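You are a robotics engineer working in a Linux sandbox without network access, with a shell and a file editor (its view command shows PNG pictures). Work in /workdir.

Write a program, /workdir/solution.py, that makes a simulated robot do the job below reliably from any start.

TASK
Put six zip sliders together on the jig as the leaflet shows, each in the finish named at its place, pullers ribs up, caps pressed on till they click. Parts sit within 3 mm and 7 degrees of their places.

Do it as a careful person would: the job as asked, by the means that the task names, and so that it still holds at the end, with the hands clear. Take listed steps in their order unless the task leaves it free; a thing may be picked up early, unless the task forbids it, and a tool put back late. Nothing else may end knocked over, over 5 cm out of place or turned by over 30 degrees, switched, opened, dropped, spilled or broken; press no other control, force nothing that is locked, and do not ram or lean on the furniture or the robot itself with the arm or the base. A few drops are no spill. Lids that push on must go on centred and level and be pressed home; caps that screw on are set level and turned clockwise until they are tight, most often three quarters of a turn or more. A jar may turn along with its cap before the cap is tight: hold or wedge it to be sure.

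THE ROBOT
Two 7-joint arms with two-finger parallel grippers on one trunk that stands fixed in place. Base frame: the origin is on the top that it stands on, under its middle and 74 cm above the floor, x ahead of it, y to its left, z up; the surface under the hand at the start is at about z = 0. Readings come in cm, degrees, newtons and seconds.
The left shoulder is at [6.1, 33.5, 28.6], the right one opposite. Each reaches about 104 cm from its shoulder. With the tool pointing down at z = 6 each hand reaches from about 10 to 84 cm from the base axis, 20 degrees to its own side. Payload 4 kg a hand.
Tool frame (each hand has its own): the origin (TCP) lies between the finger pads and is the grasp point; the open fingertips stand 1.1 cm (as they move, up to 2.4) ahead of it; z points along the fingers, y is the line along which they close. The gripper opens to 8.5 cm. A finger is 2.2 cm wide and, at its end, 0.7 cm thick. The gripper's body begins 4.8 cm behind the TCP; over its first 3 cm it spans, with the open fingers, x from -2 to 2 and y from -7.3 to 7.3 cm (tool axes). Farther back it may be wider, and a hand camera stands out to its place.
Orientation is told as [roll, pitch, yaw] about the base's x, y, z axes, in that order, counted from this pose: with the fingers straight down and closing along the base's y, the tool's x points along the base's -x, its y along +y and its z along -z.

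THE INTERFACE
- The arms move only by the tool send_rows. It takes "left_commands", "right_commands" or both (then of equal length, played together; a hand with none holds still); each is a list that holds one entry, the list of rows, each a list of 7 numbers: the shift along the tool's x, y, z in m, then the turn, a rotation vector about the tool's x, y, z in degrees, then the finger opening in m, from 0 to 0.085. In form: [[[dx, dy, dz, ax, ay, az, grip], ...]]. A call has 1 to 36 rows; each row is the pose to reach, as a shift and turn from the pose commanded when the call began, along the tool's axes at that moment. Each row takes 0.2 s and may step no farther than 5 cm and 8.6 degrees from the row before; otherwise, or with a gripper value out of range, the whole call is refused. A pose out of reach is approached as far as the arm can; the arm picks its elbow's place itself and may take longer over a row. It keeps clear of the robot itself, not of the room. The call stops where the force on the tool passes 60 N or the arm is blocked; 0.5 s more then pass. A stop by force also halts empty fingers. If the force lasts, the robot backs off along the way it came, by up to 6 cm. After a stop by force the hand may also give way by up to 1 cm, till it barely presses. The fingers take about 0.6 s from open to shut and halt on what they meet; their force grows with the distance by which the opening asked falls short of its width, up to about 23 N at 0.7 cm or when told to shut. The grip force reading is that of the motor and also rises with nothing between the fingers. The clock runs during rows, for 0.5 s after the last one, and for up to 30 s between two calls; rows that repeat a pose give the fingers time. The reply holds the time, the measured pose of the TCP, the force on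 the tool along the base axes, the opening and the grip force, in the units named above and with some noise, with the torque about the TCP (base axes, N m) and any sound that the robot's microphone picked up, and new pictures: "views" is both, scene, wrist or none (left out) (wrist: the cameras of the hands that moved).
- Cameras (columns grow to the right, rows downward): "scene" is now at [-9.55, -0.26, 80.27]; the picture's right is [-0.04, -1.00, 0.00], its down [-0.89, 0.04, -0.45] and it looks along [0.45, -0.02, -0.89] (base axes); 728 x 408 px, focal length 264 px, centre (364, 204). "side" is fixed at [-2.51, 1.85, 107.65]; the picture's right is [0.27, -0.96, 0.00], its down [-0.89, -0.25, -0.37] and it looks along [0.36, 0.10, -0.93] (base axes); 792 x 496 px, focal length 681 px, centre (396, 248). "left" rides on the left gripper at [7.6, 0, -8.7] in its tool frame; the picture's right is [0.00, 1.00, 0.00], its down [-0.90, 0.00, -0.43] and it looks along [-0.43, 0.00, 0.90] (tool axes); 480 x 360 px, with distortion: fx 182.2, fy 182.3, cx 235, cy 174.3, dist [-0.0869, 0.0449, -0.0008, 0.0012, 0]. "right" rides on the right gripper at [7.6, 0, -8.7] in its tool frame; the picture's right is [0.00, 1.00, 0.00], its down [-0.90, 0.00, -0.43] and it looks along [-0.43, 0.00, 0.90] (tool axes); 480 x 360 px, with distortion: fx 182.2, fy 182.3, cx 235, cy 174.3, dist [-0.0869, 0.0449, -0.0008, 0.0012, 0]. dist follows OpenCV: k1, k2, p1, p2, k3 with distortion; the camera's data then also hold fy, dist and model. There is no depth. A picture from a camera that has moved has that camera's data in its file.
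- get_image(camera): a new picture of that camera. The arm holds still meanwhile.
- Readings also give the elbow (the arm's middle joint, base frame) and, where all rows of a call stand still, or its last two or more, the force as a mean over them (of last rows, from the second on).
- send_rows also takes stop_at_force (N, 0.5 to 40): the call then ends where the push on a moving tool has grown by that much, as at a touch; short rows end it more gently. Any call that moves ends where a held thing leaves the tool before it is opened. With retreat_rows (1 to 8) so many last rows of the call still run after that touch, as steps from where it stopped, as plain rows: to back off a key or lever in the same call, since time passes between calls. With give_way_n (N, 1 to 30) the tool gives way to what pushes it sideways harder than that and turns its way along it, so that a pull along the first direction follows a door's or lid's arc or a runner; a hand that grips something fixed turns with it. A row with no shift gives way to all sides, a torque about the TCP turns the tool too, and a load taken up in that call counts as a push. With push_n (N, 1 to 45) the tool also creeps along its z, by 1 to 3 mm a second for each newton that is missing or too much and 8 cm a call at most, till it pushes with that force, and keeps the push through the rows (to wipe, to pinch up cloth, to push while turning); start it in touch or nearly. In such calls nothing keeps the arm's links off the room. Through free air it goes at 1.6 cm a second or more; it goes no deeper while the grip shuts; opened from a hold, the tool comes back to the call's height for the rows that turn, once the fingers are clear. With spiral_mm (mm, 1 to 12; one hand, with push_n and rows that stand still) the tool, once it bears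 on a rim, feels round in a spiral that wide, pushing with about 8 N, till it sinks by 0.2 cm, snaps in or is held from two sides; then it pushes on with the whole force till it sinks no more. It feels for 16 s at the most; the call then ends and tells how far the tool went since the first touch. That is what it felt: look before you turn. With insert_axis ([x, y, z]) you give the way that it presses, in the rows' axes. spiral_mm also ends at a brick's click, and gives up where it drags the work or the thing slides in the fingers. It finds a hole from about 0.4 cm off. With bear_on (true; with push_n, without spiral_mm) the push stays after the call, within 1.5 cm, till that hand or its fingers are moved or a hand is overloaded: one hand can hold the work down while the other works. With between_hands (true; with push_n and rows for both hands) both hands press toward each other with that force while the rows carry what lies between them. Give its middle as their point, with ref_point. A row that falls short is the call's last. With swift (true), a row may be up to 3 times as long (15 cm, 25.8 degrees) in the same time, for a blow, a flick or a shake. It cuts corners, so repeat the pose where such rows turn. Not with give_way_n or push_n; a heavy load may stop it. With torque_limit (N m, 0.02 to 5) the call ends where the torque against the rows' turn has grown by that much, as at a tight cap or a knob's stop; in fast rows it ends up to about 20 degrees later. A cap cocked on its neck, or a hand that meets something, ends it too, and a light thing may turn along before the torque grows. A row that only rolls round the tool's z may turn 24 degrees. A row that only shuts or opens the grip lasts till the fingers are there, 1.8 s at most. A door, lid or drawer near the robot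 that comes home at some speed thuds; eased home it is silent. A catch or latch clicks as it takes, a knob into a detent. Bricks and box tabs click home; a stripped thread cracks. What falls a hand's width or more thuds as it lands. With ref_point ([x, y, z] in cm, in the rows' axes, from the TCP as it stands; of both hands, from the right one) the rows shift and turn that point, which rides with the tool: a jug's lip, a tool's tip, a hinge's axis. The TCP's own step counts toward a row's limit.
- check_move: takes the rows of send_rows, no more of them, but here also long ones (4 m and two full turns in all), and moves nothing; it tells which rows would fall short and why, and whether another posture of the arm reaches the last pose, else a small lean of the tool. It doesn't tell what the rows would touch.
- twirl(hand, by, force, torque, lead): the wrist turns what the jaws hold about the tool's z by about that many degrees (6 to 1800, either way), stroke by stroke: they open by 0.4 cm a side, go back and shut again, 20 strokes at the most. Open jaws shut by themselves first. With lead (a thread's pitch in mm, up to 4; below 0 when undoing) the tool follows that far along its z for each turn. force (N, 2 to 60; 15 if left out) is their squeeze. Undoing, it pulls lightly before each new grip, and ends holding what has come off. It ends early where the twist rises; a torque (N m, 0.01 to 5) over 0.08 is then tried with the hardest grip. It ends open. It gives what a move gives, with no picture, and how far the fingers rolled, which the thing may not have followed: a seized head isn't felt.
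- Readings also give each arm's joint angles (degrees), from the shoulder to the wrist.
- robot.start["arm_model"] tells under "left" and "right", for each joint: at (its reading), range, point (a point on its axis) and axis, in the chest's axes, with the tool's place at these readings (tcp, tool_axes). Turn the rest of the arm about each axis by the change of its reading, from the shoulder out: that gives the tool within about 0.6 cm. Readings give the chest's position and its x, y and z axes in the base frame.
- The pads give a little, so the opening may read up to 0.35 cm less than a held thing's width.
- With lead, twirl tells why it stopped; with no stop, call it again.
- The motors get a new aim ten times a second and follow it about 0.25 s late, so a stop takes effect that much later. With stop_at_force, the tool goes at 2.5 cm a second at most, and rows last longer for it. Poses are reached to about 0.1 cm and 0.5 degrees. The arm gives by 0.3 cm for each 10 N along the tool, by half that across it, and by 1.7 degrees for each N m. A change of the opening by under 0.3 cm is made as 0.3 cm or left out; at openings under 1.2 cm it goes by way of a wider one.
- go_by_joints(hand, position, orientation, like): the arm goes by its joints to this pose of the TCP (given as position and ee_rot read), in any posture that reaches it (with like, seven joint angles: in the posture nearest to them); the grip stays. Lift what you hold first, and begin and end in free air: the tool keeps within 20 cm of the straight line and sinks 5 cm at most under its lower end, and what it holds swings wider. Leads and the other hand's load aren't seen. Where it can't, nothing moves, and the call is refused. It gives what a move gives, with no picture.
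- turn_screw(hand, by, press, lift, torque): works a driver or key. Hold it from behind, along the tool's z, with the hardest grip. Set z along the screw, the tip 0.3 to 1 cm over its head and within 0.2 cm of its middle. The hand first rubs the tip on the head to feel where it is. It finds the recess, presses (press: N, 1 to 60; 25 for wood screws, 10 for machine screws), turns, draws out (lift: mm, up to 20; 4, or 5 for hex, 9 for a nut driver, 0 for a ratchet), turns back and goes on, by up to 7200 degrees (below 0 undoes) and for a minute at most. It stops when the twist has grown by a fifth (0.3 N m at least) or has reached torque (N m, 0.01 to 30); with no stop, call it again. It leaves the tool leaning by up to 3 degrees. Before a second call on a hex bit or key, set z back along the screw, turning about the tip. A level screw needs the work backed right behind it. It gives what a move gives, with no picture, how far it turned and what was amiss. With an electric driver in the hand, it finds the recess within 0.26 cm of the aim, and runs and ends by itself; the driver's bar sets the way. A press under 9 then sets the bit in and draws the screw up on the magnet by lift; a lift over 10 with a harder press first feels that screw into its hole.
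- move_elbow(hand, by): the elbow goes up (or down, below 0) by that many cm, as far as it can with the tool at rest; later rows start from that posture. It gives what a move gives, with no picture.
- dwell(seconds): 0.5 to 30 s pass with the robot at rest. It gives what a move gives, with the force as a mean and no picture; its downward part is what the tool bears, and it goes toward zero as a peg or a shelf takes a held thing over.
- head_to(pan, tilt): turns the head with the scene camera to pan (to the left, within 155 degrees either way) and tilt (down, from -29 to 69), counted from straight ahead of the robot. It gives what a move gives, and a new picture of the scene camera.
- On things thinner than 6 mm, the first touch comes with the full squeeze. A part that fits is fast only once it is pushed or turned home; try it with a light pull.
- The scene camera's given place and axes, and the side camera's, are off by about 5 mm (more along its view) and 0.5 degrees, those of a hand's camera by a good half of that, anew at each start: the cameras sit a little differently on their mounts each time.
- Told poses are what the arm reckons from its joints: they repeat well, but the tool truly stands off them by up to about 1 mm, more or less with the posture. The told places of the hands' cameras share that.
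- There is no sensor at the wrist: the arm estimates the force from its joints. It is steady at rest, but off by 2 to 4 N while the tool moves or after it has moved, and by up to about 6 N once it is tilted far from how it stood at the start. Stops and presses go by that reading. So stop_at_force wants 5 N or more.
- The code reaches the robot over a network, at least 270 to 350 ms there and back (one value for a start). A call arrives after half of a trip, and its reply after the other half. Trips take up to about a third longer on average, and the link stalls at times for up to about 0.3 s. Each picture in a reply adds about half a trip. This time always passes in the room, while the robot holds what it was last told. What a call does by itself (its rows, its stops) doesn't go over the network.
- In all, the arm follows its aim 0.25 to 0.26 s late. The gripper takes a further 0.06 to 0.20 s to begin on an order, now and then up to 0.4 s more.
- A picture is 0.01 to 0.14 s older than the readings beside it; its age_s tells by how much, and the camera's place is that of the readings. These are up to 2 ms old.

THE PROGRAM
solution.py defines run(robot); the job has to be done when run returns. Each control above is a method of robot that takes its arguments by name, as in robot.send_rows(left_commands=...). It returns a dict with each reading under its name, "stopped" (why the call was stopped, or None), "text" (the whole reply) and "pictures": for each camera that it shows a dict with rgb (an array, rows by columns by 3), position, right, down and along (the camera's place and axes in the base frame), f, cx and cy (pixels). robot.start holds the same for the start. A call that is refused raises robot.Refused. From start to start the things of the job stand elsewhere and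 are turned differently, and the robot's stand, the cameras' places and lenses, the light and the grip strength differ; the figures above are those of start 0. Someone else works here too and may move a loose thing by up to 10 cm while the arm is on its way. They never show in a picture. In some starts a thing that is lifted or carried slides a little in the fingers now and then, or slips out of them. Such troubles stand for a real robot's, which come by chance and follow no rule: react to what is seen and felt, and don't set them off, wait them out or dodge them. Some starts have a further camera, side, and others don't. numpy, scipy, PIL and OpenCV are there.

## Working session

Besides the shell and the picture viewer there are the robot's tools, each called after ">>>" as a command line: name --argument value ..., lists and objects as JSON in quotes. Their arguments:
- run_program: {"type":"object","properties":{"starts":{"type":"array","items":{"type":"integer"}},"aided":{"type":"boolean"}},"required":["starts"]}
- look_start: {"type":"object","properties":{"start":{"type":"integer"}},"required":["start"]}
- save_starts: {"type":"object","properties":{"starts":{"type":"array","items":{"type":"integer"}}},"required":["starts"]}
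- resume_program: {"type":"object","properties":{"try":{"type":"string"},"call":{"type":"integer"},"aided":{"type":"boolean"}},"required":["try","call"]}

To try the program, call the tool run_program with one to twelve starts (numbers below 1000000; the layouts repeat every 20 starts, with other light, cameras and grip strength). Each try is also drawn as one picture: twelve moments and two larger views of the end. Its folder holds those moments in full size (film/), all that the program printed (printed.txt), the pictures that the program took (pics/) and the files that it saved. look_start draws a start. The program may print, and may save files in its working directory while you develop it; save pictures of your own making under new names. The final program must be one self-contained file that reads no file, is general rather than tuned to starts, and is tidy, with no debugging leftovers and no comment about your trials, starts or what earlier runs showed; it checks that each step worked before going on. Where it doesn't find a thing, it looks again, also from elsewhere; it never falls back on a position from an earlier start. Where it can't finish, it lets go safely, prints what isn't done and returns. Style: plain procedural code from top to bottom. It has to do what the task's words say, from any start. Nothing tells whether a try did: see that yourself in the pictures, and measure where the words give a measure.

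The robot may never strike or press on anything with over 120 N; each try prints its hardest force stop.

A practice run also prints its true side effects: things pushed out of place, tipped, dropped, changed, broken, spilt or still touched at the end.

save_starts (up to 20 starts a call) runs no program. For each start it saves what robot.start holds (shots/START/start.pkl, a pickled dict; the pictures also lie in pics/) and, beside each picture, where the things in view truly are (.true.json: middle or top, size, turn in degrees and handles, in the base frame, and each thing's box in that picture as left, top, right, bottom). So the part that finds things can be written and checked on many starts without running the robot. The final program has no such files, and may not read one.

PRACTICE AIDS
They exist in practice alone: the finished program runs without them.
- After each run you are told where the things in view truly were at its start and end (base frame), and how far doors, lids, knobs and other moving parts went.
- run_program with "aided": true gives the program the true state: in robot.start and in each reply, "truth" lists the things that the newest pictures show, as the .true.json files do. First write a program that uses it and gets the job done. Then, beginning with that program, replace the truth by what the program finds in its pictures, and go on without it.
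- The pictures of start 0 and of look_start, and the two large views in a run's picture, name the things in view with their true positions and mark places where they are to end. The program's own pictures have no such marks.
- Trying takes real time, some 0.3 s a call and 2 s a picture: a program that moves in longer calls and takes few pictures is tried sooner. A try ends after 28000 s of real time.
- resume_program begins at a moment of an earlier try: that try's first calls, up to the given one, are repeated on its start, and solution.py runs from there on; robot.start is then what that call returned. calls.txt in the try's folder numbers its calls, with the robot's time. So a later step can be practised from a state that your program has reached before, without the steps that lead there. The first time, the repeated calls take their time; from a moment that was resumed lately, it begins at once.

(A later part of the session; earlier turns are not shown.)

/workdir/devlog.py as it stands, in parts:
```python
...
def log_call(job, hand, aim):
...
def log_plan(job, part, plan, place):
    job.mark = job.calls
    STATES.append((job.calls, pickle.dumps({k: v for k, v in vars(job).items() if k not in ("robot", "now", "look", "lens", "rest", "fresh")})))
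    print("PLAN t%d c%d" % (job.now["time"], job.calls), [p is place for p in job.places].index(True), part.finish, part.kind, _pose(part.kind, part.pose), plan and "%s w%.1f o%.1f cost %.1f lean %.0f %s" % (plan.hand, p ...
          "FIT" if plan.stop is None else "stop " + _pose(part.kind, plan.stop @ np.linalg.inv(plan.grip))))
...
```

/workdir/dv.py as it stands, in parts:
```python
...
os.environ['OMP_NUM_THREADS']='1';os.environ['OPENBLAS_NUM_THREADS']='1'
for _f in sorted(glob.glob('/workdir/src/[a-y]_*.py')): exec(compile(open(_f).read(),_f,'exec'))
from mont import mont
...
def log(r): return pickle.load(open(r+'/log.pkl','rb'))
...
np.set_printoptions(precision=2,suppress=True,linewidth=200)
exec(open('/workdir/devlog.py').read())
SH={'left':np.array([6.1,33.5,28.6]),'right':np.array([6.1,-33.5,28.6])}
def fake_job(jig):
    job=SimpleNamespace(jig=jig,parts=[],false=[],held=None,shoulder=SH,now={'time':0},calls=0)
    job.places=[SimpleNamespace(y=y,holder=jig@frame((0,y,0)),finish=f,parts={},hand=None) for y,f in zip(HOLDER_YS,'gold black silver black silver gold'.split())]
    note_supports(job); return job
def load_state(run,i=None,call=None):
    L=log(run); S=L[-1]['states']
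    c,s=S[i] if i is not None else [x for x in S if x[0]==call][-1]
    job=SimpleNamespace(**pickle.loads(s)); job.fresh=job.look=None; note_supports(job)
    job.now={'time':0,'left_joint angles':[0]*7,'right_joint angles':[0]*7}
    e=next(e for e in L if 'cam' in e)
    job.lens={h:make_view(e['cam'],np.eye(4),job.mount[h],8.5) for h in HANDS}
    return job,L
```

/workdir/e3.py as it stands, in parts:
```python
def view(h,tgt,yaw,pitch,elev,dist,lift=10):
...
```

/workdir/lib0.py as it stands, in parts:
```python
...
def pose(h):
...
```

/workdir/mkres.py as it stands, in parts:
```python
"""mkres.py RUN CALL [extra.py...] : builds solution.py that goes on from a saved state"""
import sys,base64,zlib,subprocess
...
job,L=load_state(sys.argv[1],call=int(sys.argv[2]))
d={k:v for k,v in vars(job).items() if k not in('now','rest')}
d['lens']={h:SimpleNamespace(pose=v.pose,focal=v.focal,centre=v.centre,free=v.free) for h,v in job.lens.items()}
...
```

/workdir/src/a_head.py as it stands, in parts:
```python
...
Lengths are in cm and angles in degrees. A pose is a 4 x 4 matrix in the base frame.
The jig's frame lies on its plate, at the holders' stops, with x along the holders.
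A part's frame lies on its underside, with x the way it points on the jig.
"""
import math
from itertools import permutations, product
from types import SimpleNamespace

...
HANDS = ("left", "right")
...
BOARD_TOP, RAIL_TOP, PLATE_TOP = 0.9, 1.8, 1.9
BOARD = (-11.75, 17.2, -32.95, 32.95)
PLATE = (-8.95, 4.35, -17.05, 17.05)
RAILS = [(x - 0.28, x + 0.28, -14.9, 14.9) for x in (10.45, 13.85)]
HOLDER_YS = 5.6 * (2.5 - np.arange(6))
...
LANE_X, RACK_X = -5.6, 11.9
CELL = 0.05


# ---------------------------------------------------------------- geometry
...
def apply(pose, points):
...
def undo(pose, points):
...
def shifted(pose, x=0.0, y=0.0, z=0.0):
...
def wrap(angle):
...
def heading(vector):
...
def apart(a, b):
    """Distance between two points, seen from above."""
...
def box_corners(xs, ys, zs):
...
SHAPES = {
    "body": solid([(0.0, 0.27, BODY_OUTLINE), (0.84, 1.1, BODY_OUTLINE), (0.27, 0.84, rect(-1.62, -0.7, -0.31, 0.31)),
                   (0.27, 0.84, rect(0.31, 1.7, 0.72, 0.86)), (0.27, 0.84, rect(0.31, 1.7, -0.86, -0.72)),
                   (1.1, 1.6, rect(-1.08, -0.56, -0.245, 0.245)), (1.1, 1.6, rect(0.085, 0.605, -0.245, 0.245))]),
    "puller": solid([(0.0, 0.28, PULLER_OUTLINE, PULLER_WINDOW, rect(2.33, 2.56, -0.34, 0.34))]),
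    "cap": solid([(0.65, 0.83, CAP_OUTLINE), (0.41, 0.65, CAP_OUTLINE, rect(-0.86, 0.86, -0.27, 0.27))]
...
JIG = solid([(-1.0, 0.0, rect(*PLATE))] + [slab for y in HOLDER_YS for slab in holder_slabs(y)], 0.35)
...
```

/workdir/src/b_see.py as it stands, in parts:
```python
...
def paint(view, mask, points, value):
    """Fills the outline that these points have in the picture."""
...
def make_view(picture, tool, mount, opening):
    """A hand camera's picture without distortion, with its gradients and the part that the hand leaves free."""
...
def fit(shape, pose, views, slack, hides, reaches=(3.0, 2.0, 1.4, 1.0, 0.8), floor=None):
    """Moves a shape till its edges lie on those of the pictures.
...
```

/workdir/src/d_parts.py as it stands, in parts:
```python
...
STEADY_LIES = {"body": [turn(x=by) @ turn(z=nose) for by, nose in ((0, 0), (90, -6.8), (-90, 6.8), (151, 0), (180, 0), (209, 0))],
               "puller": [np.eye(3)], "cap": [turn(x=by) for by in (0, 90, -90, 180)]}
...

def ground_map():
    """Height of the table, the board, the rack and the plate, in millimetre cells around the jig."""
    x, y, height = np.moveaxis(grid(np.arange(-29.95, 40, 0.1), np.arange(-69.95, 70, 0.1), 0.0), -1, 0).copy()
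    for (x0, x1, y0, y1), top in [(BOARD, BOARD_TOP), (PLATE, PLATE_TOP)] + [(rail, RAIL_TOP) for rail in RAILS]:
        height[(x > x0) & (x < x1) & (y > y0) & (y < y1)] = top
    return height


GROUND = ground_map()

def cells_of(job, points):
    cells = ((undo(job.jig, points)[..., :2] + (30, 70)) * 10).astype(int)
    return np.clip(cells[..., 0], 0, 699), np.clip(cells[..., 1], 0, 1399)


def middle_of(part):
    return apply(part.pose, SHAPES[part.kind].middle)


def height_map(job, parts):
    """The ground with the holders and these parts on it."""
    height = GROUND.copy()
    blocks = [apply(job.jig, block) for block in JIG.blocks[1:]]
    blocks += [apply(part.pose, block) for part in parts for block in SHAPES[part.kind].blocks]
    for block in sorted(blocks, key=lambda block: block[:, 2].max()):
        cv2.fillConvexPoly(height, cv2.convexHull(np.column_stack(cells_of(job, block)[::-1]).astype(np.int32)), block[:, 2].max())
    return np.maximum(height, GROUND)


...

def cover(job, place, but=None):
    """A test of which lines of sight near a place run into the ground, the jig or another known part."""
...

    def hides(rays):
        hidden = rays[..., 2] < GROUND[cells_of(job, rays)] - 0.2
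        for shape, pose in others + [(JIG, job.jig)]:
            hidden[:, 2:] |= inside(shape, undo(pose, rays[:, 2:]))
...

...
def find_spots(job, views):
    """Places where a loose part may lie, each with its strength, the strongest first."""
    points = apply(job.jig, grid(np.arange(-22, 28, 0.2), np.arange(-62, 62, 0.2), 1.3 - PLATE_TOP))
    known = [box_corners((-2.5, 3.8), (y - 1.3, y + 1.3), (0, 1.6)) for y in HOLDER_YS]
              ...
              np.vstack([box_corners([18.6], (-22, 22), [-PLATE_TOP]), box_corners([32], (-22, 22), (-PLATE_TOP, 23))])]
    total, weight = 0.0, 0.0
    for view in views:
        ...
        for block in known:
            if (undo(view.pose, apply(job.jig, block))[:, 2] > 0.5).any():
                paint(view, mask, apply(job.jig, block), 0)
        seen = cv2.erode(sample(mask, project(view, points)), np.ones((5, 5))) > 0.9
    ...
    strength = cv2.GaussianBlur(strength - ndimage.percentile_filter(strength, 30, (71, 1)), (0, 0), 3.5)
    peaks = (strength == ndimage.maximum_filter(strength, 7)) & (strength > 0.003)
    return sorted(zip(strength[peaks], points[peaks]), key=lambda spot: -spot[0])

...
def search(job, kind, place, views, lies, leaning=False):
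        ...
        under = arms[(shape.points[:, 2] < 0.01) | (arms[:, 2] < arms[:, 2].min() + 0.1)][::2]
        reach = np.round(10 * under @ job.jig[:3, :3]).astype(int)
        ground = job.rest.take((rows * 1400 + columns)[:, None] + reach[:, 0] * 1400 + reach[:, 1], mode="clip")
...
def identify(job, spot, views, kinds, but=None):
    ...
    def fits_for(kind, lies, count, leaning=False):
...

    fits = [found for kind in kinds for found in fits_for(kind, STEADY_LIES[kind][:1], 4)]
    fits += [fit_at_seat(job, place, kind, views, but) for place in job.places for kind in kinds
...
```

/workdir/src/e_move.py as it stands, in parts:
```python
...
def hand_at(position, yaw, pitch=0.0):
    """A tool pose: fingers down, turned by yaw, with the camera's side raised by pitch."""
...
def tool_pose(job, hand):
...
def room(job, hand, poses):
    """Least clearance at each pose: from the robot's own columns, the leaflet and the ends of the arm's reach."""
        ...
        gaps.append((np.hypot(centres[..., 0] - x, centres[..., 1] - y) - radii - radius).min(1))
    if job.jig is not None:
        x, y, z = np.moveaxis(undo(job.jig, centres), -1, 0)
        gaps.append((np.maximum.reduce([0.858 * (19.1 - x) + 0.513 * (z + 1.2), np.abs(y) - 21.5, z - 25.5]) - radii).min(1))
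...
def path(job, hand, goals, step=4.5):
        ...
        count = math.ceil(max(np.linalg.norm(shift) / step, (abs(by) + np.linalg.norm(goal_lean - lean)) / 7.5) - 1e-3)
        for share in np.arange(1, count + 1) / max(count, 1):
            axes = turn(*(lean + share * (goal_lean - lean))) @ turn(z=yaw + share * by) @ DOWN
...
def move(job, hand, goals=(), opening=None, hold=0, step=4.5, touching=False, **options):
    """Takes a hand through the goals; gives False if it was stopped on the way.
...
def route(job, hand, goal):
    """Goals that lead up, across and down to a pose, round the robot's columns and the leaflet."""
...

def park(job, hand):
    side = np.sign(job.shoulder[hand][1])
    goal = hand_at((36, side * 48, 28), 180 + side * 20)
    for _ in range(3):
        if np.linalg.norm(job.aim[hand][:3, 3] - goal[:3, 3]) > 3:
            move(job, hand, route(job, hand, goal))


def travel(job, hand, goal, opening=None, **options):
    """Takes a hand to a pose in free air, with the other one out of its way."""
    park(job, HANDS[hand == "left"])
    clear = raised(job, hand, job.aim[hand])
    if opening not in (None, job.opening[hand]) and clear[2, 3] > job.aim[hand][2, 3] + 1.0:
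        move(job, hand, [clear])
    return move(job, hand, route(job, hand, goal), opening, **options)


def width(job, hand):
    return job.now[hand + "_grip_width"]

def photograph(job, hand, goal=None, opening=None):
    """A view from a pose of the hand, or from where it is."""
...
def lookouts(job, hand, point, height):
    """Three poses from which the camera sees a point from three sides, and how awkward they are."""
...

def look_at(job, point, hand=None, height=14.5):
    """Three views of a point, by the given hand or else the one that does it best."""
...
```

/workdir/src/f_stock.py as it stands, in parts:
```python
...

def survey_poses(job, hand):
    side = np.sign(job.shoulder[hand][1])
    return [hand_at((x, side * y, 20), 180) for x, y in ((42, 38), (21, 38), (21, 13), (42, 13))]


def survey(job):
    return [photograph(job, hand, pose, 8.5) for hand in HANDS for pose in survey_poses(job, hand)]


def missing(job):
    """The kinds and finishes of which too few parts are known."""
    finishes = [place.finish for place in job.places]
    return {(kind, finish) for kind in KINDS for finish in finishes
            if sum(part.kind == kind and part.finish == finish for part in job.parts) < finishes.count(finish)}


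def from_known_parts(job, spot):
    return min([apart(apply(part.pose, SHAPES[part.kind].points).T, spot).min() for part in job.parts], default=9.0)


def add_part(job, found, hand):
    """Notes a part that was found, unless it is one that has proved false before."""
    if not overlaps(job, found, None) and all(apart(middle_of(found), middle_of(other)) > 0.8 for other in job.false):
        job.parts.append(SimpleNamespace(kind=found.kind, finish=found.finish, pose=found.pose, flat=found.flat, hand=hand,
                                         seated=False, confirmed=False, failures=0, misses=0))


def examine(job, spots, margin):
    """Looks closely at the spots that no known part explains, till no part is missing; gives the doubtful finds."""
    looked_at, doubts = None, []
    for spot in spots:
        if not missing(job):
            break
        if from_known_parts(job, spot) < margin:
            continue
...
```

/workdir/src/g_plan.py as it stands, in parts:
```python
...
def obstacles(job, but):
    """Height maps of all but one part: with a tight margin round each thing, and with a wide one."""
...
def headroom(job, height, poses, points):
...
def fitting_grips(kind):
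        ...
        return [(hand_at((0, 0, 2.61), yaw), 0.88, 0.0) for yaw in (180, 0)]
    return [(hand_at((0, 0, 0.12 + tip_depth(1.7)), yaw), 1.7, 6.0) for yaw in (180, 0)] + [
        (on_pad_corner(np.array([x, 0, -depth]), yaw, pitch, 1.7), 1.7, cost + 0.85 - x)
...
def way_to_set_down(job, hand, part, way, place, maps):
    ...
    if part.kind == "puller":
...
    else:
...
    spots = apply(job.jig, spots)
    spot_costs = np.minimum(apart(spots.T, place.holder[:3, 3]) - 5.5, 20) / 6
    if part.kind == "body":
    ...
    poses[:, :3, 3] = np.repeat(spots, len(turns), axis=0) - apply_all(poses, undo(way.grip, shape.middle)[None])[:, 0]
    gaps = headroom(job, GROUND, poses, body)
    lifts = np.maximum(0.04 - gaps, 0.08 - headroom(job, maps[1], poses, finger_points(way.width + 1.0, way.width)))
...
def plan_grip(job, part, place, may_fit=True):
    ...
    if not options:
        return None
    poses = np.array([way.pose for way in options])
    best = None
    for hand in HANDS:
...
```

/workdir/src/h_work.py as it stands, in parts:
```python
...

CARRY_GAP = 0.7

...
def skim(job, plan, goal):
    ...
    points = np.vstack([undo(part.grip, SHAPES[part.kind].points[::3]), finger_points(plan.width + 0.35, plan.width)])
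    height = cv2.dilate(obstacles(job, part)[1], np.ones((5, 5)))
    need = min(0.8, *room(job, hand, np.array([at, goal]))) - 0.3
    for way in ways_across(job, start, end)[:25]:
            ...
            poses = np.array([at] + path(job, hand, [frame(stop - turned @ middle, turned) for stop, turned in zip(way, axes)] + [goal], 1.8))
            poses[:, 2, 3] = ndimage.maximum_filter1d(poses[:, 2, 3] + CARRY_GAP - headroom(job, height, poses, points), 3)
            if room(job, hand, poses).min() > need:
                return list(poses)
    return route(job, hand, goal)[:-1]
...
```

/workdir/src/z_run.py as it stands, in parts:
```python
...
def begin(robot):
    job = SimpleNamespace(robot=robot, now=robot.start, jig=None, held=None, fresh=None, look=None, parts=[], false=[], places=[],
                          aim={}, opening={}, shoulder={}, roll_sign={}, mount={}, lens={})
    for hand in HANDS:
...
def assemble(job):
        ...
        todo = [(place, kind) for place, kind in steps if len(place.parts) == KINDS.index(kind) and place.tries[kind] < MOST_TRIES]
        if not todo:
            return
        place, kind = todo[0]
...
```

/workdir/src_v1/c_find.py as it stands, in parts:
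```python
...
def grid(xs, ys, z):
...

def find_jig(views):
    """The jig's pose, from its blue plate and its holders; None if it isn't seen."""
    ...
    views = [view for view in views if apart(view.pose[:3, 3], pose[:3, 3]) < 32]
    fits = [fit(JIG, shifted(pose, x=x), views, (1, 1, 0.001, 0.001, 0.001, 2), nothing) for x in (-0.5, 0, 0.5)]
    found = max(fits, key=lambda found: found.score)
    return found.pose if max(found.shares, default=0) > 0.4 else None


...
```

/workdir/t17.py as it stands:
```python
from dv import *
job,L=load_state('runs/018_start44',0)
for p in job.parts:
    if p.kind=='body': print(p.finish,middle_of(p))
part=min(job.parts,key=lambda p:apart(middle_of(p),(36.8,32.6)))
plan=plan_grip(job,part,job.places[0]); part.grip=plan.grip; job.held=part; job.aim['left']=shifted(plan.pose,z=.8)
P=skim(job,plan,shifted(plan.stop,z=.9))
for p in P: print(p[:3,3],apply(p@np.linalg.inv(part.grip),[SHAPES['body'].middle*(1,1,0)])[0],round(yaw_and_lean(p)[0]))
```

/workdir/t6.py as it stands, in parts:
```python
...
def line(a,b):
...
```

```bash
cd /workdir; ls -la --time-style=full-iso runs/018_start42 runs/017_start4* | grep -E "log.pkl|solution.py|:$"; grep -E "lost|!!|PLAN.*None" runs/018_start42/printed.txt | cut -c1-200; grep -E "  set [0-9]" runs/018_start42/printed.txt | cut -c1-100;  grep -E "seat.*puller" runs/018_start42/printed.txt | cut -c1-100
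```

```text
runs/017_start42:
-rw-r--r--  1 agent agent   72093 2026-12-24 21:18:41.534643976 +0000 solution.py
runs/017_start44:
-rw-r--r--  1 agent agent 127242632 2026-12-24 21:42:10.458613739 +0000 log.pkl
-rw-r--r--  1 agent agent     72093 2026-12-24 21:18:41.379659985 +0000 solution.py
runs/018_start42:
-rw-r--r--  1 agent agent 123350738 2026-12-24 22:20:46.150698376 +0000 log.pkl
-rw-r--r--  1 agent agent     78515 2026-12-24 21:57:59.557961806 +0000 solution.py
  !! call 347 left [44.69, 6.5, 5.3] aim [44.7, 6.5, 5.3] stopped in row 4 (left hand): the held thing left the tool; the comman []
lost black puller [44.6, 6.5, 3.1]
  !! call 378 left [44.68, -14.1, 4.68] aim [44.6, -14.1, 4.7] stopped in row 2 (left hand): the held thing left the tool; the comman []
lost silver puller [44.6, -14.1, 2.4]
  !! call 406 left [44.56, -9.05, 4.56] aim [44.5, -9.1, 4.6] stopped in row 2 (left hand): the held thing left the tool; the comman []
lost gold puller [44.4, -9.1, 2.2]
  !! call 419 left [44.32, -8.64, 4.56] aim [44.3, -8.6, 4.6] stopped in row 2 (left hand): the held thing left the tool; the comman []
lost gold puller [44.2, -8.6, 2.2]
lost black cap [32.4, -32.2, 1.3]
  set 0.13 c138 [30.78, 7.5, 5.79] F [0.8, 1.6, -0.9] w 0.93 
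  set 0.09 c485 [30.78, 1.97, 5.72] F [-0.4, 1.7, 1.4] w 0.93 
  set 0.40 c507 [30.78, -3.7, 6.03] F [-1.5, -2.3, 6.9] w 0.93 
  set 0.10 c540 [30.74, -9.33, 5.74] F [1.1, -1.7, 1.3] w 0.93 
  set 0.12 c558 [30.77, -14.84, 5.71] F [-0.6, -0.5, 1.5] w 0.93 
  set 0.11 c592 [30.67, -20.5, 5.73] F [-0.1, -1.6, -1.5] w 0.93 
  seat p78 puller [-0.06, 0.07, -0.04] [-0.4, 1.0, -0.6] s11.4 [0.69, 0.67, 0.71] T[g [-0.0, 0.0, 0.
  seat p81 puller [-0.06, 0.02, -0.05] [-1.9, 0.9, -0.8] s11.4 [0.73, 0.62, 0.7] T[g [0.05, 0.05, 0.
  seat p128 puller [-0.07, 0.02, 0.02] [-1.0, 0.5, -0.0] s4.5 [0.42, 0.45, 0.37] T[b [-0.0, -0.08, 0
  seat p133 puller [0.01, 0.03, -0.04] [0.3, 0.6, 0.0] s11.4 [0.7, 0.71, 0.74] T[s [0.04, -0.08, 0.1
  seat p157 puller [0.02, 0.03, 0.03] [-0.7, -1.0, -0.6] s4.5 [0.42, 0.47, 0.46] T[b [-0.0, -0.0, 0.
  seat p172 puller [0.03, 0.04, -0.0] [0.0, 0.8, -0.4] s11.7 [0.7, 0.71, 0.74] T[s [-0.02, -0.01, 0.
  seat p191 puller [0.04, 0.05, -0.04] [0.5, 1.1, 0.4] s11.7 [0.67, 0.7, 0.66] T[g [-0.02, -0.01, 0.
  seat p194 puller [-0.09, -0.02, 0.02] [-0.2, 1.6, -0.9] s5.5 [0.51, 0.45, 0.44] T[b [0.03, -0.02, 
  seat p213 puller [0.0, -0.04, 0.01] [-1.0, 0.8, -0.7] s11.0 [0.75, 0.7, 0.68] T[s [0.06, 0.01, 0.0
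  seat p222 puller [0.0, 0.01, 0.02] [-1.1, 1.9, -0.5] s3.9 [0.45, 0.41, 0.42] T[b [0.03, 0.04, 0.04
  seat p233 puller [0.02, 0.01, -0.07] [-0.8, 1.8, -0.2] s11.2 [0.72, 0.7, 0.59] T[g [0.07, 0.03, 0.
```

```bash
cd /workdir; grep -n -B4 -A7 "!! call" runs/018_start42/printed.txt | cut -c1-175; grep -E "PLAN.*puller" runs/018_start42/printed.txt | head -4
```

```text
151-  again p145 [44.6, 6.6] black puller [44.63, 6.59, 1.9] y-0 t0 flat s6.2 tr1.8 [0.5, 0.59, 0.52] [0.0, -0.9] T[b [-0.03, 0.01, -0.0] y0 t0]
152-PLAN t832 c340 3 black puller [44.63, 6.59, 1.9] y-0 t0 left w1.7 o3.3 cost 12.3 lean 0 stop [44.73, 6.55, 1.98] y0 t0
153-  check 0.1 [0.57]
154-  shut c345 [44.75, 6.61, 4.12] F [0.1, 1.2, 2.6] w 1.73 
155:  !! call 347 left [44.69, 6.5, 5.3] aim [44.7, 6.5, 5.3] stopped in row 4 (left hand): the held thing left the tool; the comman []
156-lost black puller [44.6, 6.5, 3.1]
157-  examine p152 [43.4, 5.7] black puller [44.48, 6.59, 1.92] y-0 t0 flat s6.0 tr1.7 [0.46, 0.54, 0.47] [0.0, -1.0] T[b [0.02, -0.09, -0.02] y0 t0]
158-PLAN t861 c354 3 black puller [44.48, 6.59, 1.92] y-0 t0 left w1.7 o3.3 cost 6.2 lean 0 FIT
159-  check 0.12 [0.58]
160-  shut c359 [44.52, 6.61, 4.26] F [-0.6, 0.9, 7.8] w 1.66 
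161-  in hand p154 [0.09, 0.01, -0.0] [-0.0, -1.0, 0.0] s2.7 [0.45] T[b [0.04, 0.04, 0.01] y0 t0]
162-  laid c364 [33.65, -9.23, 5.6] F [-0.7, -1.7, 0.3] w 1.66 
--
167-  holder [-0.    0.01 -0.  ] [0.37 0.39 0.5 ]
168-  seat p160 body [-0.03, 0.02, -0.0] [0.0, -0.0, -0.2] s7.6 [0.63, 0.66, 0.6] T[s [0.04, -0.07, 0.0] y0 t0]
169-  check 0.03 [0.81]
170-  shut c377 [44.63, -14.1, 4.22] F [-1.1, 1.5, 7.2] w 1.66 
171:  !! call 378 left [44.68, -14.1, 4.68] aim [44.6, -14.1, 4.7] stopped in row 2 (left hand): the held thing left the tool; the comman []
172-lost silver puller [44.6, -14.1, 2.4]
173-  examine p167 [42.6, -13.9] silver puller [44.57, -13.69, 1.89] y3 t0 flat s12.7 tr2.5 [0.78, 0.68, 0.79] [0.0, 0.4] T[s [0.03, -0.01, 0.01] y3 t0]
174-PLAN t932 c385 4 silver puller [44.57, -13.69, 1.89] y3 t0 left w1.7 o3.3 cost 6.4 lean 0 FIT
175-  check 0.01 [0.83]
176-  shut c390 [44.61, -13.99, 4.24] F [0.9, -1.5, 4.7] w 1.66 
177-  in hand p169 [-0.05, 0.01, -0.0] [0.0, -1.1, -0.1] s6.1 [0.71] T[s [-0.1, -0.04, 0.04] y0 t0]
178-  laid c395 [33.76, -14.84, 5.54] F [-0.8, -1.7, 0.1] w 1.66 
--
181-  seat p172 body [0.01, -0.0, -0.0] [0.0, -0.0, -0.5] s4.8 [0.75, 0.4, 0.67] T[s [0.02, -0.07, 0.0] y0 t0]
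182-PLAN t962 c400 5 gold puller [44.54, -9.08, 1.91] y-1 t0 left w1.7 o3.3 cost 6.3 lean 0 FIT
183-  check 0.04 [0.79]
184-  shut c405 [44.67, -8.99, 4.23] F [-0.9, 2.0, 6.7] w 1.66 
185:  !! call 406 left [44.56, -9.05, 4.56] aim [44.5, -9.1, 4.6] stopped in row 2 (left hand): the held thing left the tool; the comman []
186-lost gold puller [44.4, -9.1, 2.2]
187-  examine p179 [42.6, -9.1] gold puller [44.28, -8.6, 1.9] y3 t0 flat s11.4 tr2.2 [0.72, 0.66, 0.78] [1.5, -0.3] T[g [0.02, 0.0, -0.0] y4 t0]
188-PLAN t989 c413 5 gold puller [44.28, -8.6, 1.9] y3 t0 left w1.7 o3.3 cost 6.4 lean 0 FIT
189-  check 0.01 [0.79]
190-  shut c418 [44.36, -8.58, 4.24] F [-0.9, 3.4, 7.0] w 1.66 
191:  !! call 419 left [44.32, -8.64, 4.56] aim [44.3, -8.6, 4.6] stopped in row 2 (left hand): the held thing left the tool; the comman []
192-lost gold puller [44.2, -8.6, 2.2]
193-  examine p186 [42.6, -8.9] gold puller [44.27, -8.24, 1.91] y5 t0 flat s11.2 tr2.2 [0.73, 0.61, 0.76] [1.5, -0.3] T[g [0.03, -0.06, -0.01] y5 t0]
194-PLAN t1017 c426 5 gold puller [44.27, -8.24, 1.91] y5 t0 left w1.7 o3.3 cost 6.4 lean 0 FIT
195-  check 0.02 [0.78]
196-  shut c431 [44.37, -8.21, 4.24] F [-0.5, 0.9, 5.9] w 1.66 
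197-  in hand p188 [0.02, 0.01, -0.0] [0.0, -1.7, -0.1] s5.1 [0.65] T[g [-0.0, -0.05, 0.03] y0 t0]
198-  laid c436 [33.78, -20.47, 5.5] F [1.2, 0.2, 0.2] w 1.66 
PLAN t303 c108 0 gold puller [44.57, 1.22, 1.93] y-3 t0 left w1.7 o3.3 cost 6.1 lean 0 FIT
PLAN t695 c275 1 black puller [44.54, -3.78, 1.91] y1 t0 left w1.7 o3.3 cost 6.2 lean 0 FIT
PLAN t725 c290 2 silver puller [44.55, 6.65, 1.91] y2 t0 left w1.7 o3.3 cost 6.2 lean 0 FIT
PLAN t756 c305 3 black puller [44.56, -19.53, 1.9] y-2 t0 left w1.7 o3.3 cost 6.3 lean 0 FIT
```

```bash
cd /workdir; cat > t18.py <<'E'
from dv import *
for run,idx in (('runs/018_start42',[69,72,78,100,128,157,191,213,222,233]),('runs/018_start44',[69,72,75,89,92,95,98])):
    L=log(run); J=L[-1]
    for i in idx:
        V=[make_view(e['cam'],e['tool'],J['mount'][e['hand']],e['width']) for e in L[i-2:i+1]]
        t=time.time(); f=fit(JIG,J['jig'],V,(1,1,.001,.001,.001,2),nothing,(3,1.5,.9)); t=time.time()-t
        g=find_jig(V)
        print(run[-2:],i,L[i]['tool'][:3,3].round(),undo(J['jig'],f.pose[:3,3]),np.array(f.shares),round(t,2),None if g is None else (undo(J['jig'],g[:3,3]),round(heading(g[:,0]),1)))
E
python t18.py
```

```text
42 69 [26.  8.  8.] [-0.    0.03  0.  ] [0.66 0.42 0.78] 0.02 (array([-0.  ,  6.51,  0.  ]), np.float64(0.1))
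42 72 [22.  6.  9.] [0.03 0.03 0.  ] [0.67 0.74 0.73] 0.02 (array([0.03, 1.69, 0.  ]), np.float64(0.1))
42 78 [31.  8. 10.] [0.01 0.03 0.  ] [0.7  0.64 0.72] 0.03 (array([0.01, 4.38, 0.  ]), np.float64(0.0))
42 100 [45. 19.  7.] [-0.01  0.01  0.  ] [0.76 0.71 0.41] 0.04 (array([-0.01,  0.01,  0.  ]), np.float64(0.1))
42 128 [31.  2. 10.] [0.01 0.08 0.  ] [0.78 0.79 0.73] 0.04 (array([0.01, 2.06, 0.  ]), np.float64(0.1))
42 157 [31. -9. 10.] [0.01 0.04 0.  ] [0.81 0.62 0.62] 0.06 (array([0.01, 0.04, 0.  ]), np.float64(0.1))
42 191 [ 31. -20.  10.] [ 0.04 -0.05  0.  ] [0.73 0.42 0.61] 0.05 (array([ 0.05, -3.98,  0.  ]), np.float64(0.0))
42 213 [30. -4. 10.] [-0.03 -0.    0.  ] [0.67 0.7  0.7 ] 0.06 (array([-0.03, -0.03,  0.  ]), np.float64(0.0))
42 222 [ 30. -10.  10.] [-0.02 -0.06  0.  ] [0.65 0.79 0.73] 0.04 (array([-0.02, -0.11,  0.  ]), np.float64(0.1))
42 233 [ 30. -19.  10.] [-0.08 -0.08  0.  ] [0.66 0.48 0.68] 0.04 (array([-0.06, -2.48,  0.  ]), np.float64(-0.0))
44 69 [29.  8. 17.] [ 0.29  0.21 -0.  ] [0.37 0.21 0.23] 0.03 (array([ 0.43, -1.27, -0.  ]), np.float64(1.8))
44 72 [26.  9.  9.] [ 0.35  0.17 -0.  ] [0.33 0.17 0.41] 0.01 (array([ 0.24,  4.3 , -0.  ]), np.float64(1.7))
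44 75 [36.  6.  9.] [ 0.31  0.18 -0.  ] [0.28 0.34 0.16] 0.03 (array([ 0.34,  2.46, -0.  ]), np.float64(1.6))
44 89 [26. 11.  8.] [ 0.33  0.22 -0.  ] [0.25 0.44 0.32] 0.03 (array([ 0.37, -1.26, -0.  ]), np.float64(1.6))
44 92 [26.  6.  9.] [ 0.2   0.21 -0.  ] [0.32 0.24 0.21] 0.02 (array([ 0.3 ,  1.42, -0.  ]), np.float64(1.6))
44 95 [36.  6.  9.] [ 0.32  0.21 -0.  ] [0.45 0.38 0.15] 0.06 (array([ 0.36,  1.43, -0.  ]), np.float64(1.8))
44 98 [ 36. -25.   8.] [ 0.44  0.18 -0.  ] [0.08 0.09 0.08] 0.04 (array([ 0.7 , -9.51, -0.  ]), np.float64(1.8))
```

```bash
cd /workdir; cat > ed.py <<'E'
def sub(path, old, new, count=1):
    s=open(path).read(); assert s.count(old)>=1, (path, old); open(path,'w').write(s.replace(old,new,count))
def cut(path, start, end=None):
    s=open(path).read(); i=s.index(start); j=s.index(end,i) if end else len(s); return s[i:j]
def swap(path, start, end, new): sub(path, cut(path,start,end), new)
A,B,C,D,E,F,G,H,Z=['/workdir/src/'+f+'.py' for f in 'a_head b_see c_find d_parts e_move f_stock g_plan h_work z_run'.split()]
E
python - <<'EOF'
from ed import *
sub(A,'''The jig's frame lies on its plate, at the holders' stops, with x along the holders.
''','''The jig's frame lies on its plate, at the holders' stops, with x along the holders.
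The board's frame is where the jig's was at first; the plate can slide on the board.
''')
sub(A,'CELL = 0.05\n','CELL = 0.05\nTIME_ALLOWED = 2500\n')
swap(D,'def ground_map','def middle_of','''def cells_of(job, points):
    """The cells of the height maps, a millimetre each, under these points."""
    cells = ((undo(job.board, points)[..., :2] + (30, 70)) * 10).astype(int)
    return np.clip(cells[..., 0], 0, 699), np.clip(cells[..., 1], 0, 1399)


''')
swap(D,'def height_map','def cover','''def heap(job, ground, blocks):
    """A height map with these blocks added."""
    height = ground.copy()
    for block in sorted(blocks, key=lambda block: block[:, 2].max()):
        cv2.fillConvexPoly(height, cv2.convexHull(np.column_stack(cells_of(job, block)[::-1]).astype(np.int32)), block[:, 2].max())
    return np.maximum(height, ground)


def height_map(job, parts):
    """The ground with the holders and these parts on it."""
    return heap(job, job.ground, [apply(job.jig, block) for block in JIG.blocks[1:]]
                + [apply(part.pose, block) for part in parts for block in SHAPES[part.kind].blocks])


def note_supports(job):
    """Notes the ground (the table, the board, the rack and the plate) and all that a loose part can rest on."""
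    slabs = [(job.board, BOARD, BOARD_TOP), (job.jig, PLATE, PLATE_TOP)] + [(job.board, rail, RAIL_TOP) for rail in RAILS]
    job.ground = heap(job, np.zeros((700, 1400)), [apply(pose, box_corners(np.add(sides[:2], (0.05, -0.05)), np.add(sides[2:], (0.05, -0.05)), [top - PLATE_TOP]))
                                                   for pose, sides, top in slabs])
    job.rest = cv2.erode(height_map(job, [part for part in job.parts if part.seated]), np.ones((3, 3)))


def note_jig(job, pose):
    """Notes that the jig has slid to a new pose, with all that is on its holders."""
    change, job.jig = pose @ np.linalg.inv(job.jig), pose
    print("JIG MOVED", np.round(undo(job.board, pose[:3, 3]), 2), round(heading(pose[:, 0]), 1))  #dev
    for place in job.places:
        place.holder, place.hand = change @ place.holder, None
        for part in place.parts.values():
            part.pose = change @ part.pose
    note_supports(job)


''')
sub(D,'GROUND[cells_of','job.ground[cells_of')
swap(D,'    points = apply(job.jig, grid(np.arange(-22','    total, weight = 0.0','''    points = apply(job.board, grid(np.arange(-22, 28, 0.2), np.arange(-62, 62, 0.2), 1.3 - PLATE_TOP))
    on_jig = [box_corners((-2.5, 3.8), (y - 1.3, y + 1.3), (0, 1.6)) for y in HOLDER_YS] + [box_corners((PLATE[0], -7.4), PLATE[2:], [0])]
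    on_jig += [box_corners((PLATE[1] - 0.3, PLATE[1]), (side * 16.7, side * PLATE[3]), (-1, 0)) for side in (-1, 1)]
    leaflet = [box_corners((18.6, 45), (-23, 23), (-PLATE_TOP, -PLATE_TOP + 0.1)),
               np.vstack([box_corners([18.6], (-22, 22), [-PLATE_TOP]), box_corners([32], (-22, 22), (-PLATE_TOP, 23))])]
    known = [apply(job.jig, block) for block in on_jig] + [apply(job.board, block) for block in leaflet]
''')
sub(D,'''            if (undo(view.pose, apply(job.jig, block))[:, 2] > 0.5).any():
                paint(view, mask, apply(job.jig, block), 0)''','''            if (undo(view.pose, block)[:, 2] > 0.5).any():
                paint(view, mask, block, 0)''')
sub(D,'''    peaks = (strength == ndimage.maximum_filter(strength, 7)) & (strength > 0.003)
''','''    peaks = (strength == ndimage.maximum_filter(strength, 7)) & (strength > 0.003) & (points[..., 0] > 9)
    for shoulder in job.shoulder.values():
        peaks &= apart(np.moveaxis(points, -1, 0), shoulder) > 6.5
''')
sub(D,'reach = np.round(10 * under @ job.jig[:3, :3])','reach = np.round(10 * under @ job.board[:3, :3])')
sub(C,'''    fits = [fit(JIG, shifted(pose, x=x), views, (1, 1, 0.001, 0.001, 0.001, 2), nothing) for x in (-0.5, 0, 0.5)]
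    found = max(fits, key=lambda found: found.score)
    return found.pose if max(found.shares, default=0) > 0.4 else None
''','''    found = max((fit_jig(shifted(pose, x, y), views) for x in (-0.5, 0, 0.5) for y in (-1, 0, 1)), key=lambda found: found.score)
    return found.pose if max(found.shares, default=0) > 0.45 else None
''')
sub(C,'def find_jig(views):','''def fit_jig(pose, views):
    return fit(JIG, pose, views, (1, 1, 0.001, 0.001, 0.001, 2), nothing)


def find_jig(views):''')
sub(E,'''    if job.jig is not None:
        x, y, z = np.moveaxis(undo(job.jig, centres), -1, 0)''','''    if job.board is not None:
        x, y, z = np.moveaxis(undo(job.board, centres), -1, 0)''')
swap(E,'def park','def travel','''def park(job, hand):
    """Takes a hand out of the other's way; by its joints if it doesn't get there along a line."""
    side = np.sign(job.shoulder[hand][1])
    goal = hand_at((36, side * 48, 28), 180 + side * 20)
    for by_joints in (False, False, True):
        if np.linalg.norm(job.aim[hand][:3, 3] - goal[:3, 3]) < 3:
            return
        if not by_joints:
            move(job, hand, route(job, hand, goal))
            continue
        move(job, hand, [shifted(job.aim[hand], z=8)])
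        with suppress(job.robot.Refused):
            job.now = job.robot.go_by_joints(hand=hand, position=goal[:3, 3].tolist(), orientation=[0, 0, wrap(180 + side * 20)],
                                             like=job.easy_joints.get(hand, job.now[hand + "_joint angles"]))
            log_call(job, hand, goal)  #dev
            job.aim[hand] = tool_pose(job, hand)


''')
sub(A,'import math\n','import math\nfrom contextlib import suppress\n')
swap(E,'def look_at',None,'''def survey_poses(job, hand):
    side = np.sign(job.shoulder[hand][1])
    return [hand_at((x, side * y, 20), 180) for x, y in ((42, 38), (21, 38), (21, 13), (42, 13))]


def survey(job):
    """Views of the whole table."""
    return [photograph(job, hand, pose, 8.5) for hand in HANDS for pose in survey_poses(job, hand)]


def follow_jig(job, views):
    """Checks in close views that the jig stands where it did, and finds it anew if not."""
    found = fit_jig(job.jig, views)
    pose = found.pose if np.mean(found.shares) > 0.42 else find_jig(survey(job))
    if pose is not None and np.abs(apply(pose, JIG.blocks[0]) - apply(job.jig, JIG.blocks[0])).max() > 0.35:
        note_jig(job, pose)


def look_at(job, point, hand=None, height=14.5):
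    """Three views of a point, by the given hand or else the one that does it best; none if it is out of reach."""
    point = np.array([point[0], point[1], job.rest[cells_of(job, np.array(point))] + 0.8])
    x, y, _ = undo(job.jig, point)
    hand = hand or HANDS[int(y < -15.5 * (x > 7))]
    choices = [(*lookouts(job, side, point, height), side) for side in HANDS]
    poses, cost, hand = min(choices, key=lambda choice: choice[1] + 4 * (choice[2] != hand))
    poses = [pose for pose in poses if room(job, hand, pose[None])[0] > -1]
    job.look = SimpleNamespace(hand=hand, views=[photograph(job, hand, pose, 8.5) for pose in poses])
    if poses and -8 < x < 5 and abs(y) < 18:
        follow_jig(job, job.look.views)
    return job.look.views
''')
swap(F,'def survey_poses','def missing','')
sub(F,'''        if not missing(job):
            break
''','''        if not missing(job) or job.now["time"] > TIME_ALLOWED:
            break
''')
sub(D,'''    fits = [found for kind in kinds for found in fits_for(kind, STEADY_LIES[kind][:1], 4)]''','''    if len(views) < 2:
        return None
    fits = [found for kind in kinds for found in fits_for(kind, STEADY_LIES[kind][:1], 4)]''')
sub(G,'headroom(job, GROUND, poses, body)','headroom(job, job.ground, poses, body)')
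sub(G,'''        spots = [(RACK_X, y, 0) for y in np.arange(-13, 13.1, 2.6)] + [(-5.8, y, 0) for y in (-12, -6, 0, 6, 12)]
    else:
        spots = [(LANE_X, y, 0) for y in np.arange(-14, 14.1, 2.8)]
    spots = apply(job.jig, spots)
''','''        spots = np.vstack([apply(job.board, [(RACK_X, y, 0) for y in np.arange(-13, 13.1, 2.6)]),
                           apply(job.jig, [(-5.8, y, 0) for y in (-12, -6, 0, 6, 12)])])
    else:
        spots = apply(job.jig, [(LANE_X, y, 0) for y in np.arange(-14, 14.1, 2.8)])
''')
sub(G,'yaw), 1.7, 6.0) for yaw in (180, 0)] + [','yaw), 1.7, 12.0) for yaw in (180, 0)] + [')
sub(H,'CARRY_GAP = 0.7','CARRY_GAP, CARRY_HEIGHT = 1.1, 3.15')
sub(H,'''    height = cv2.dilate(obstacles(job, part)[1], np.ones((5, 5)))
''','''    height = np.maximum(cv2.dilate(obstacles(job, part)[1], np.ones((5, 5))) + CARRY_GAP, CARRY_HEIGHT)
''')
sub(H,'poses[:, 2, 3] + CARRY_GAP - headroom(job, height, poses, points), 3)','poses[:, 2, 3] - headroom(job, height, poses, points), 5)')
sub(H,'return list(poses)','return [poses[0], *poses, poses[-1]]')
sub(E,'''        for share in np.arange(1, count + 1) / max(count, 1):''','''        for share in np.linspace(0, 1, max(count, 1) + 1)[1:]:''')
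sub(Z,'jig=None, held=None','jig=None, board=None, held=None')
sub(Z,'mount={}, lens={})','mount={}, lens={}, easy_joints={})')
sub(Z,'''        park(job, hand)
    views = []''','''        park(job, hand)
        job.easy_joints[hand] = job.now[hand + "_joint angles"]
    views = []''')
sub(Z,'''        return None
    note_supports(job)''','''        return None
    job.board = job.jig
    note_supports(job)''')
sub(Z,'''        if not todo:
''','''        if not todo or job.now["time"] > TIME_ALLOWED:
''')
sub('dv.py','job=SimpleNamespace(jig=jig,','job=SimpleNamespace(jig=jig,board=jig,')
sub('dv.py','job.fresh=job.look=None;','job.fresh=job.look=None; job.board=getattr(job,"board",job.jig); job.easy_joints=getattr(job,"easy_joints",{});')
sub('mkres.py',"not in('now','rest')","not in('now','rest','ground')")
sub('devlog.py','"lens", "rest", "fresh")','"lens", "rest", "ground", "fresh")')
EOF
python build.py; sed -n '/^def path/,/^def move/p' src/e_move.py; python t17.py; python t14.py "[0,1]"
```

```text
1563 lines
def path(job, hand, goals, step=4.5):
    """Poses, one for each row, through the goals; the hand turns the way that its wrist has room for."""
    at, joints = job.aim[hand], job.now[hand + "_joint angles"]
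    felt = job.roll_sign[hand] * (joints[4] + joints[6])
    roll = felt + wrap(wrist_rolls(job, hand, at[None])[0] - felt)
    poses = []
    for goal in goals:
        (yaw, lean), (goal_yaw, goal_lean) = yaw_and_lean(at), yaw_and_lean(goal)
        by, goal_roll = wrap(goal_yaw - yaw), wrist_rolls(job, hand, goal[None])[0]
        if abs(by) > 30:
            by = goal_roll - roll + wrap(by - goal_roll + roll)
        roll += by + wrap(goal_roll - roll - by)
        shift = goal[:3, 3] - at[:3, 3]
        count = math.ceil(max(np.linalg.norm(shift) / step, (abs(by) + np.linalg.norm(goal_lean - lean)) / 7.5) - 1e-3)
        for share in np.linspace(0, 1, max(count, 1) + 1)[1:]:
            axes = turn(*(lean + share * (goal_lean - lean))) @ turn(z=yaw + share * by) @ DOWN
            poses.append(frame(at[:3, 3] + share * shift, axes))
        at = goal
    return poses


def move(job, hand, goals=(), opening=None, hold=0, step=4.5, touching=False, **options):
gold [36.84 32.66  0.78]
silver [46.67 25.14  1.67]
black [25.91 23.73  1.68]
gold [47.58 20.46  1.67]
black [41.18 19.34  1.67]
silver [28.93 16.43  1.66]
[38.22 33.25  5.73] [36.84 32.66  3.15] -157
[38.22 33.25  5.73] [36.84 32.66  3.15] -157
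[37.63 31.65  5.73] [36.23 31.1   3.15] -158
[37.03 30.05  5.73] [35.62 29.53  3.15] -160
[36.44 28.45  5.73] [35.01 27.97  3.15] -161
[35.84 26.85  5.73] [34.41 26.4   3.15] -163
[35.25 25.25  5.73] [33.8  24.84  3.15] -164
[34.65 23.65  5.73] [33.2  23.27  3.15] -166
[34.05 22.05  5.73] [32.59 21.71  3.15] -167
[33.46 20.45  6.14] [31.99 20.15  3.56] -168
[32.86 18.85  6.14] [31.39 18.58  3.56] -170
[32.27 17.25  6.14] [30.79 17.02  3.56] -171
[31.67 15.65  6.14] [30.19 15.46  3.56] -173
[31.08 14.05  6.14] [29.59 13.9   3.56] -174
[30.48 12.45  6.17] [28.99 12.33  3.59] -176
[29.89 10.85  6.17] [28.39 10.77  3.59] -177
[29.29  9.25  6.17] [27.79  9.21  3.59] -178
[28.7   7.65  6.17] [27.2   7.65  3.59] -180
[28.7   7.65  6.17] [27.2   7.65  3.59] -180
0 3 b2:16l b4:16l c2:11r c4:11r
1 4 b5:14r NONE cap [-12.8  -33.    -1.48] NONE cap [-12.8  -33.    -1.48] c2:11r c4:11r
```

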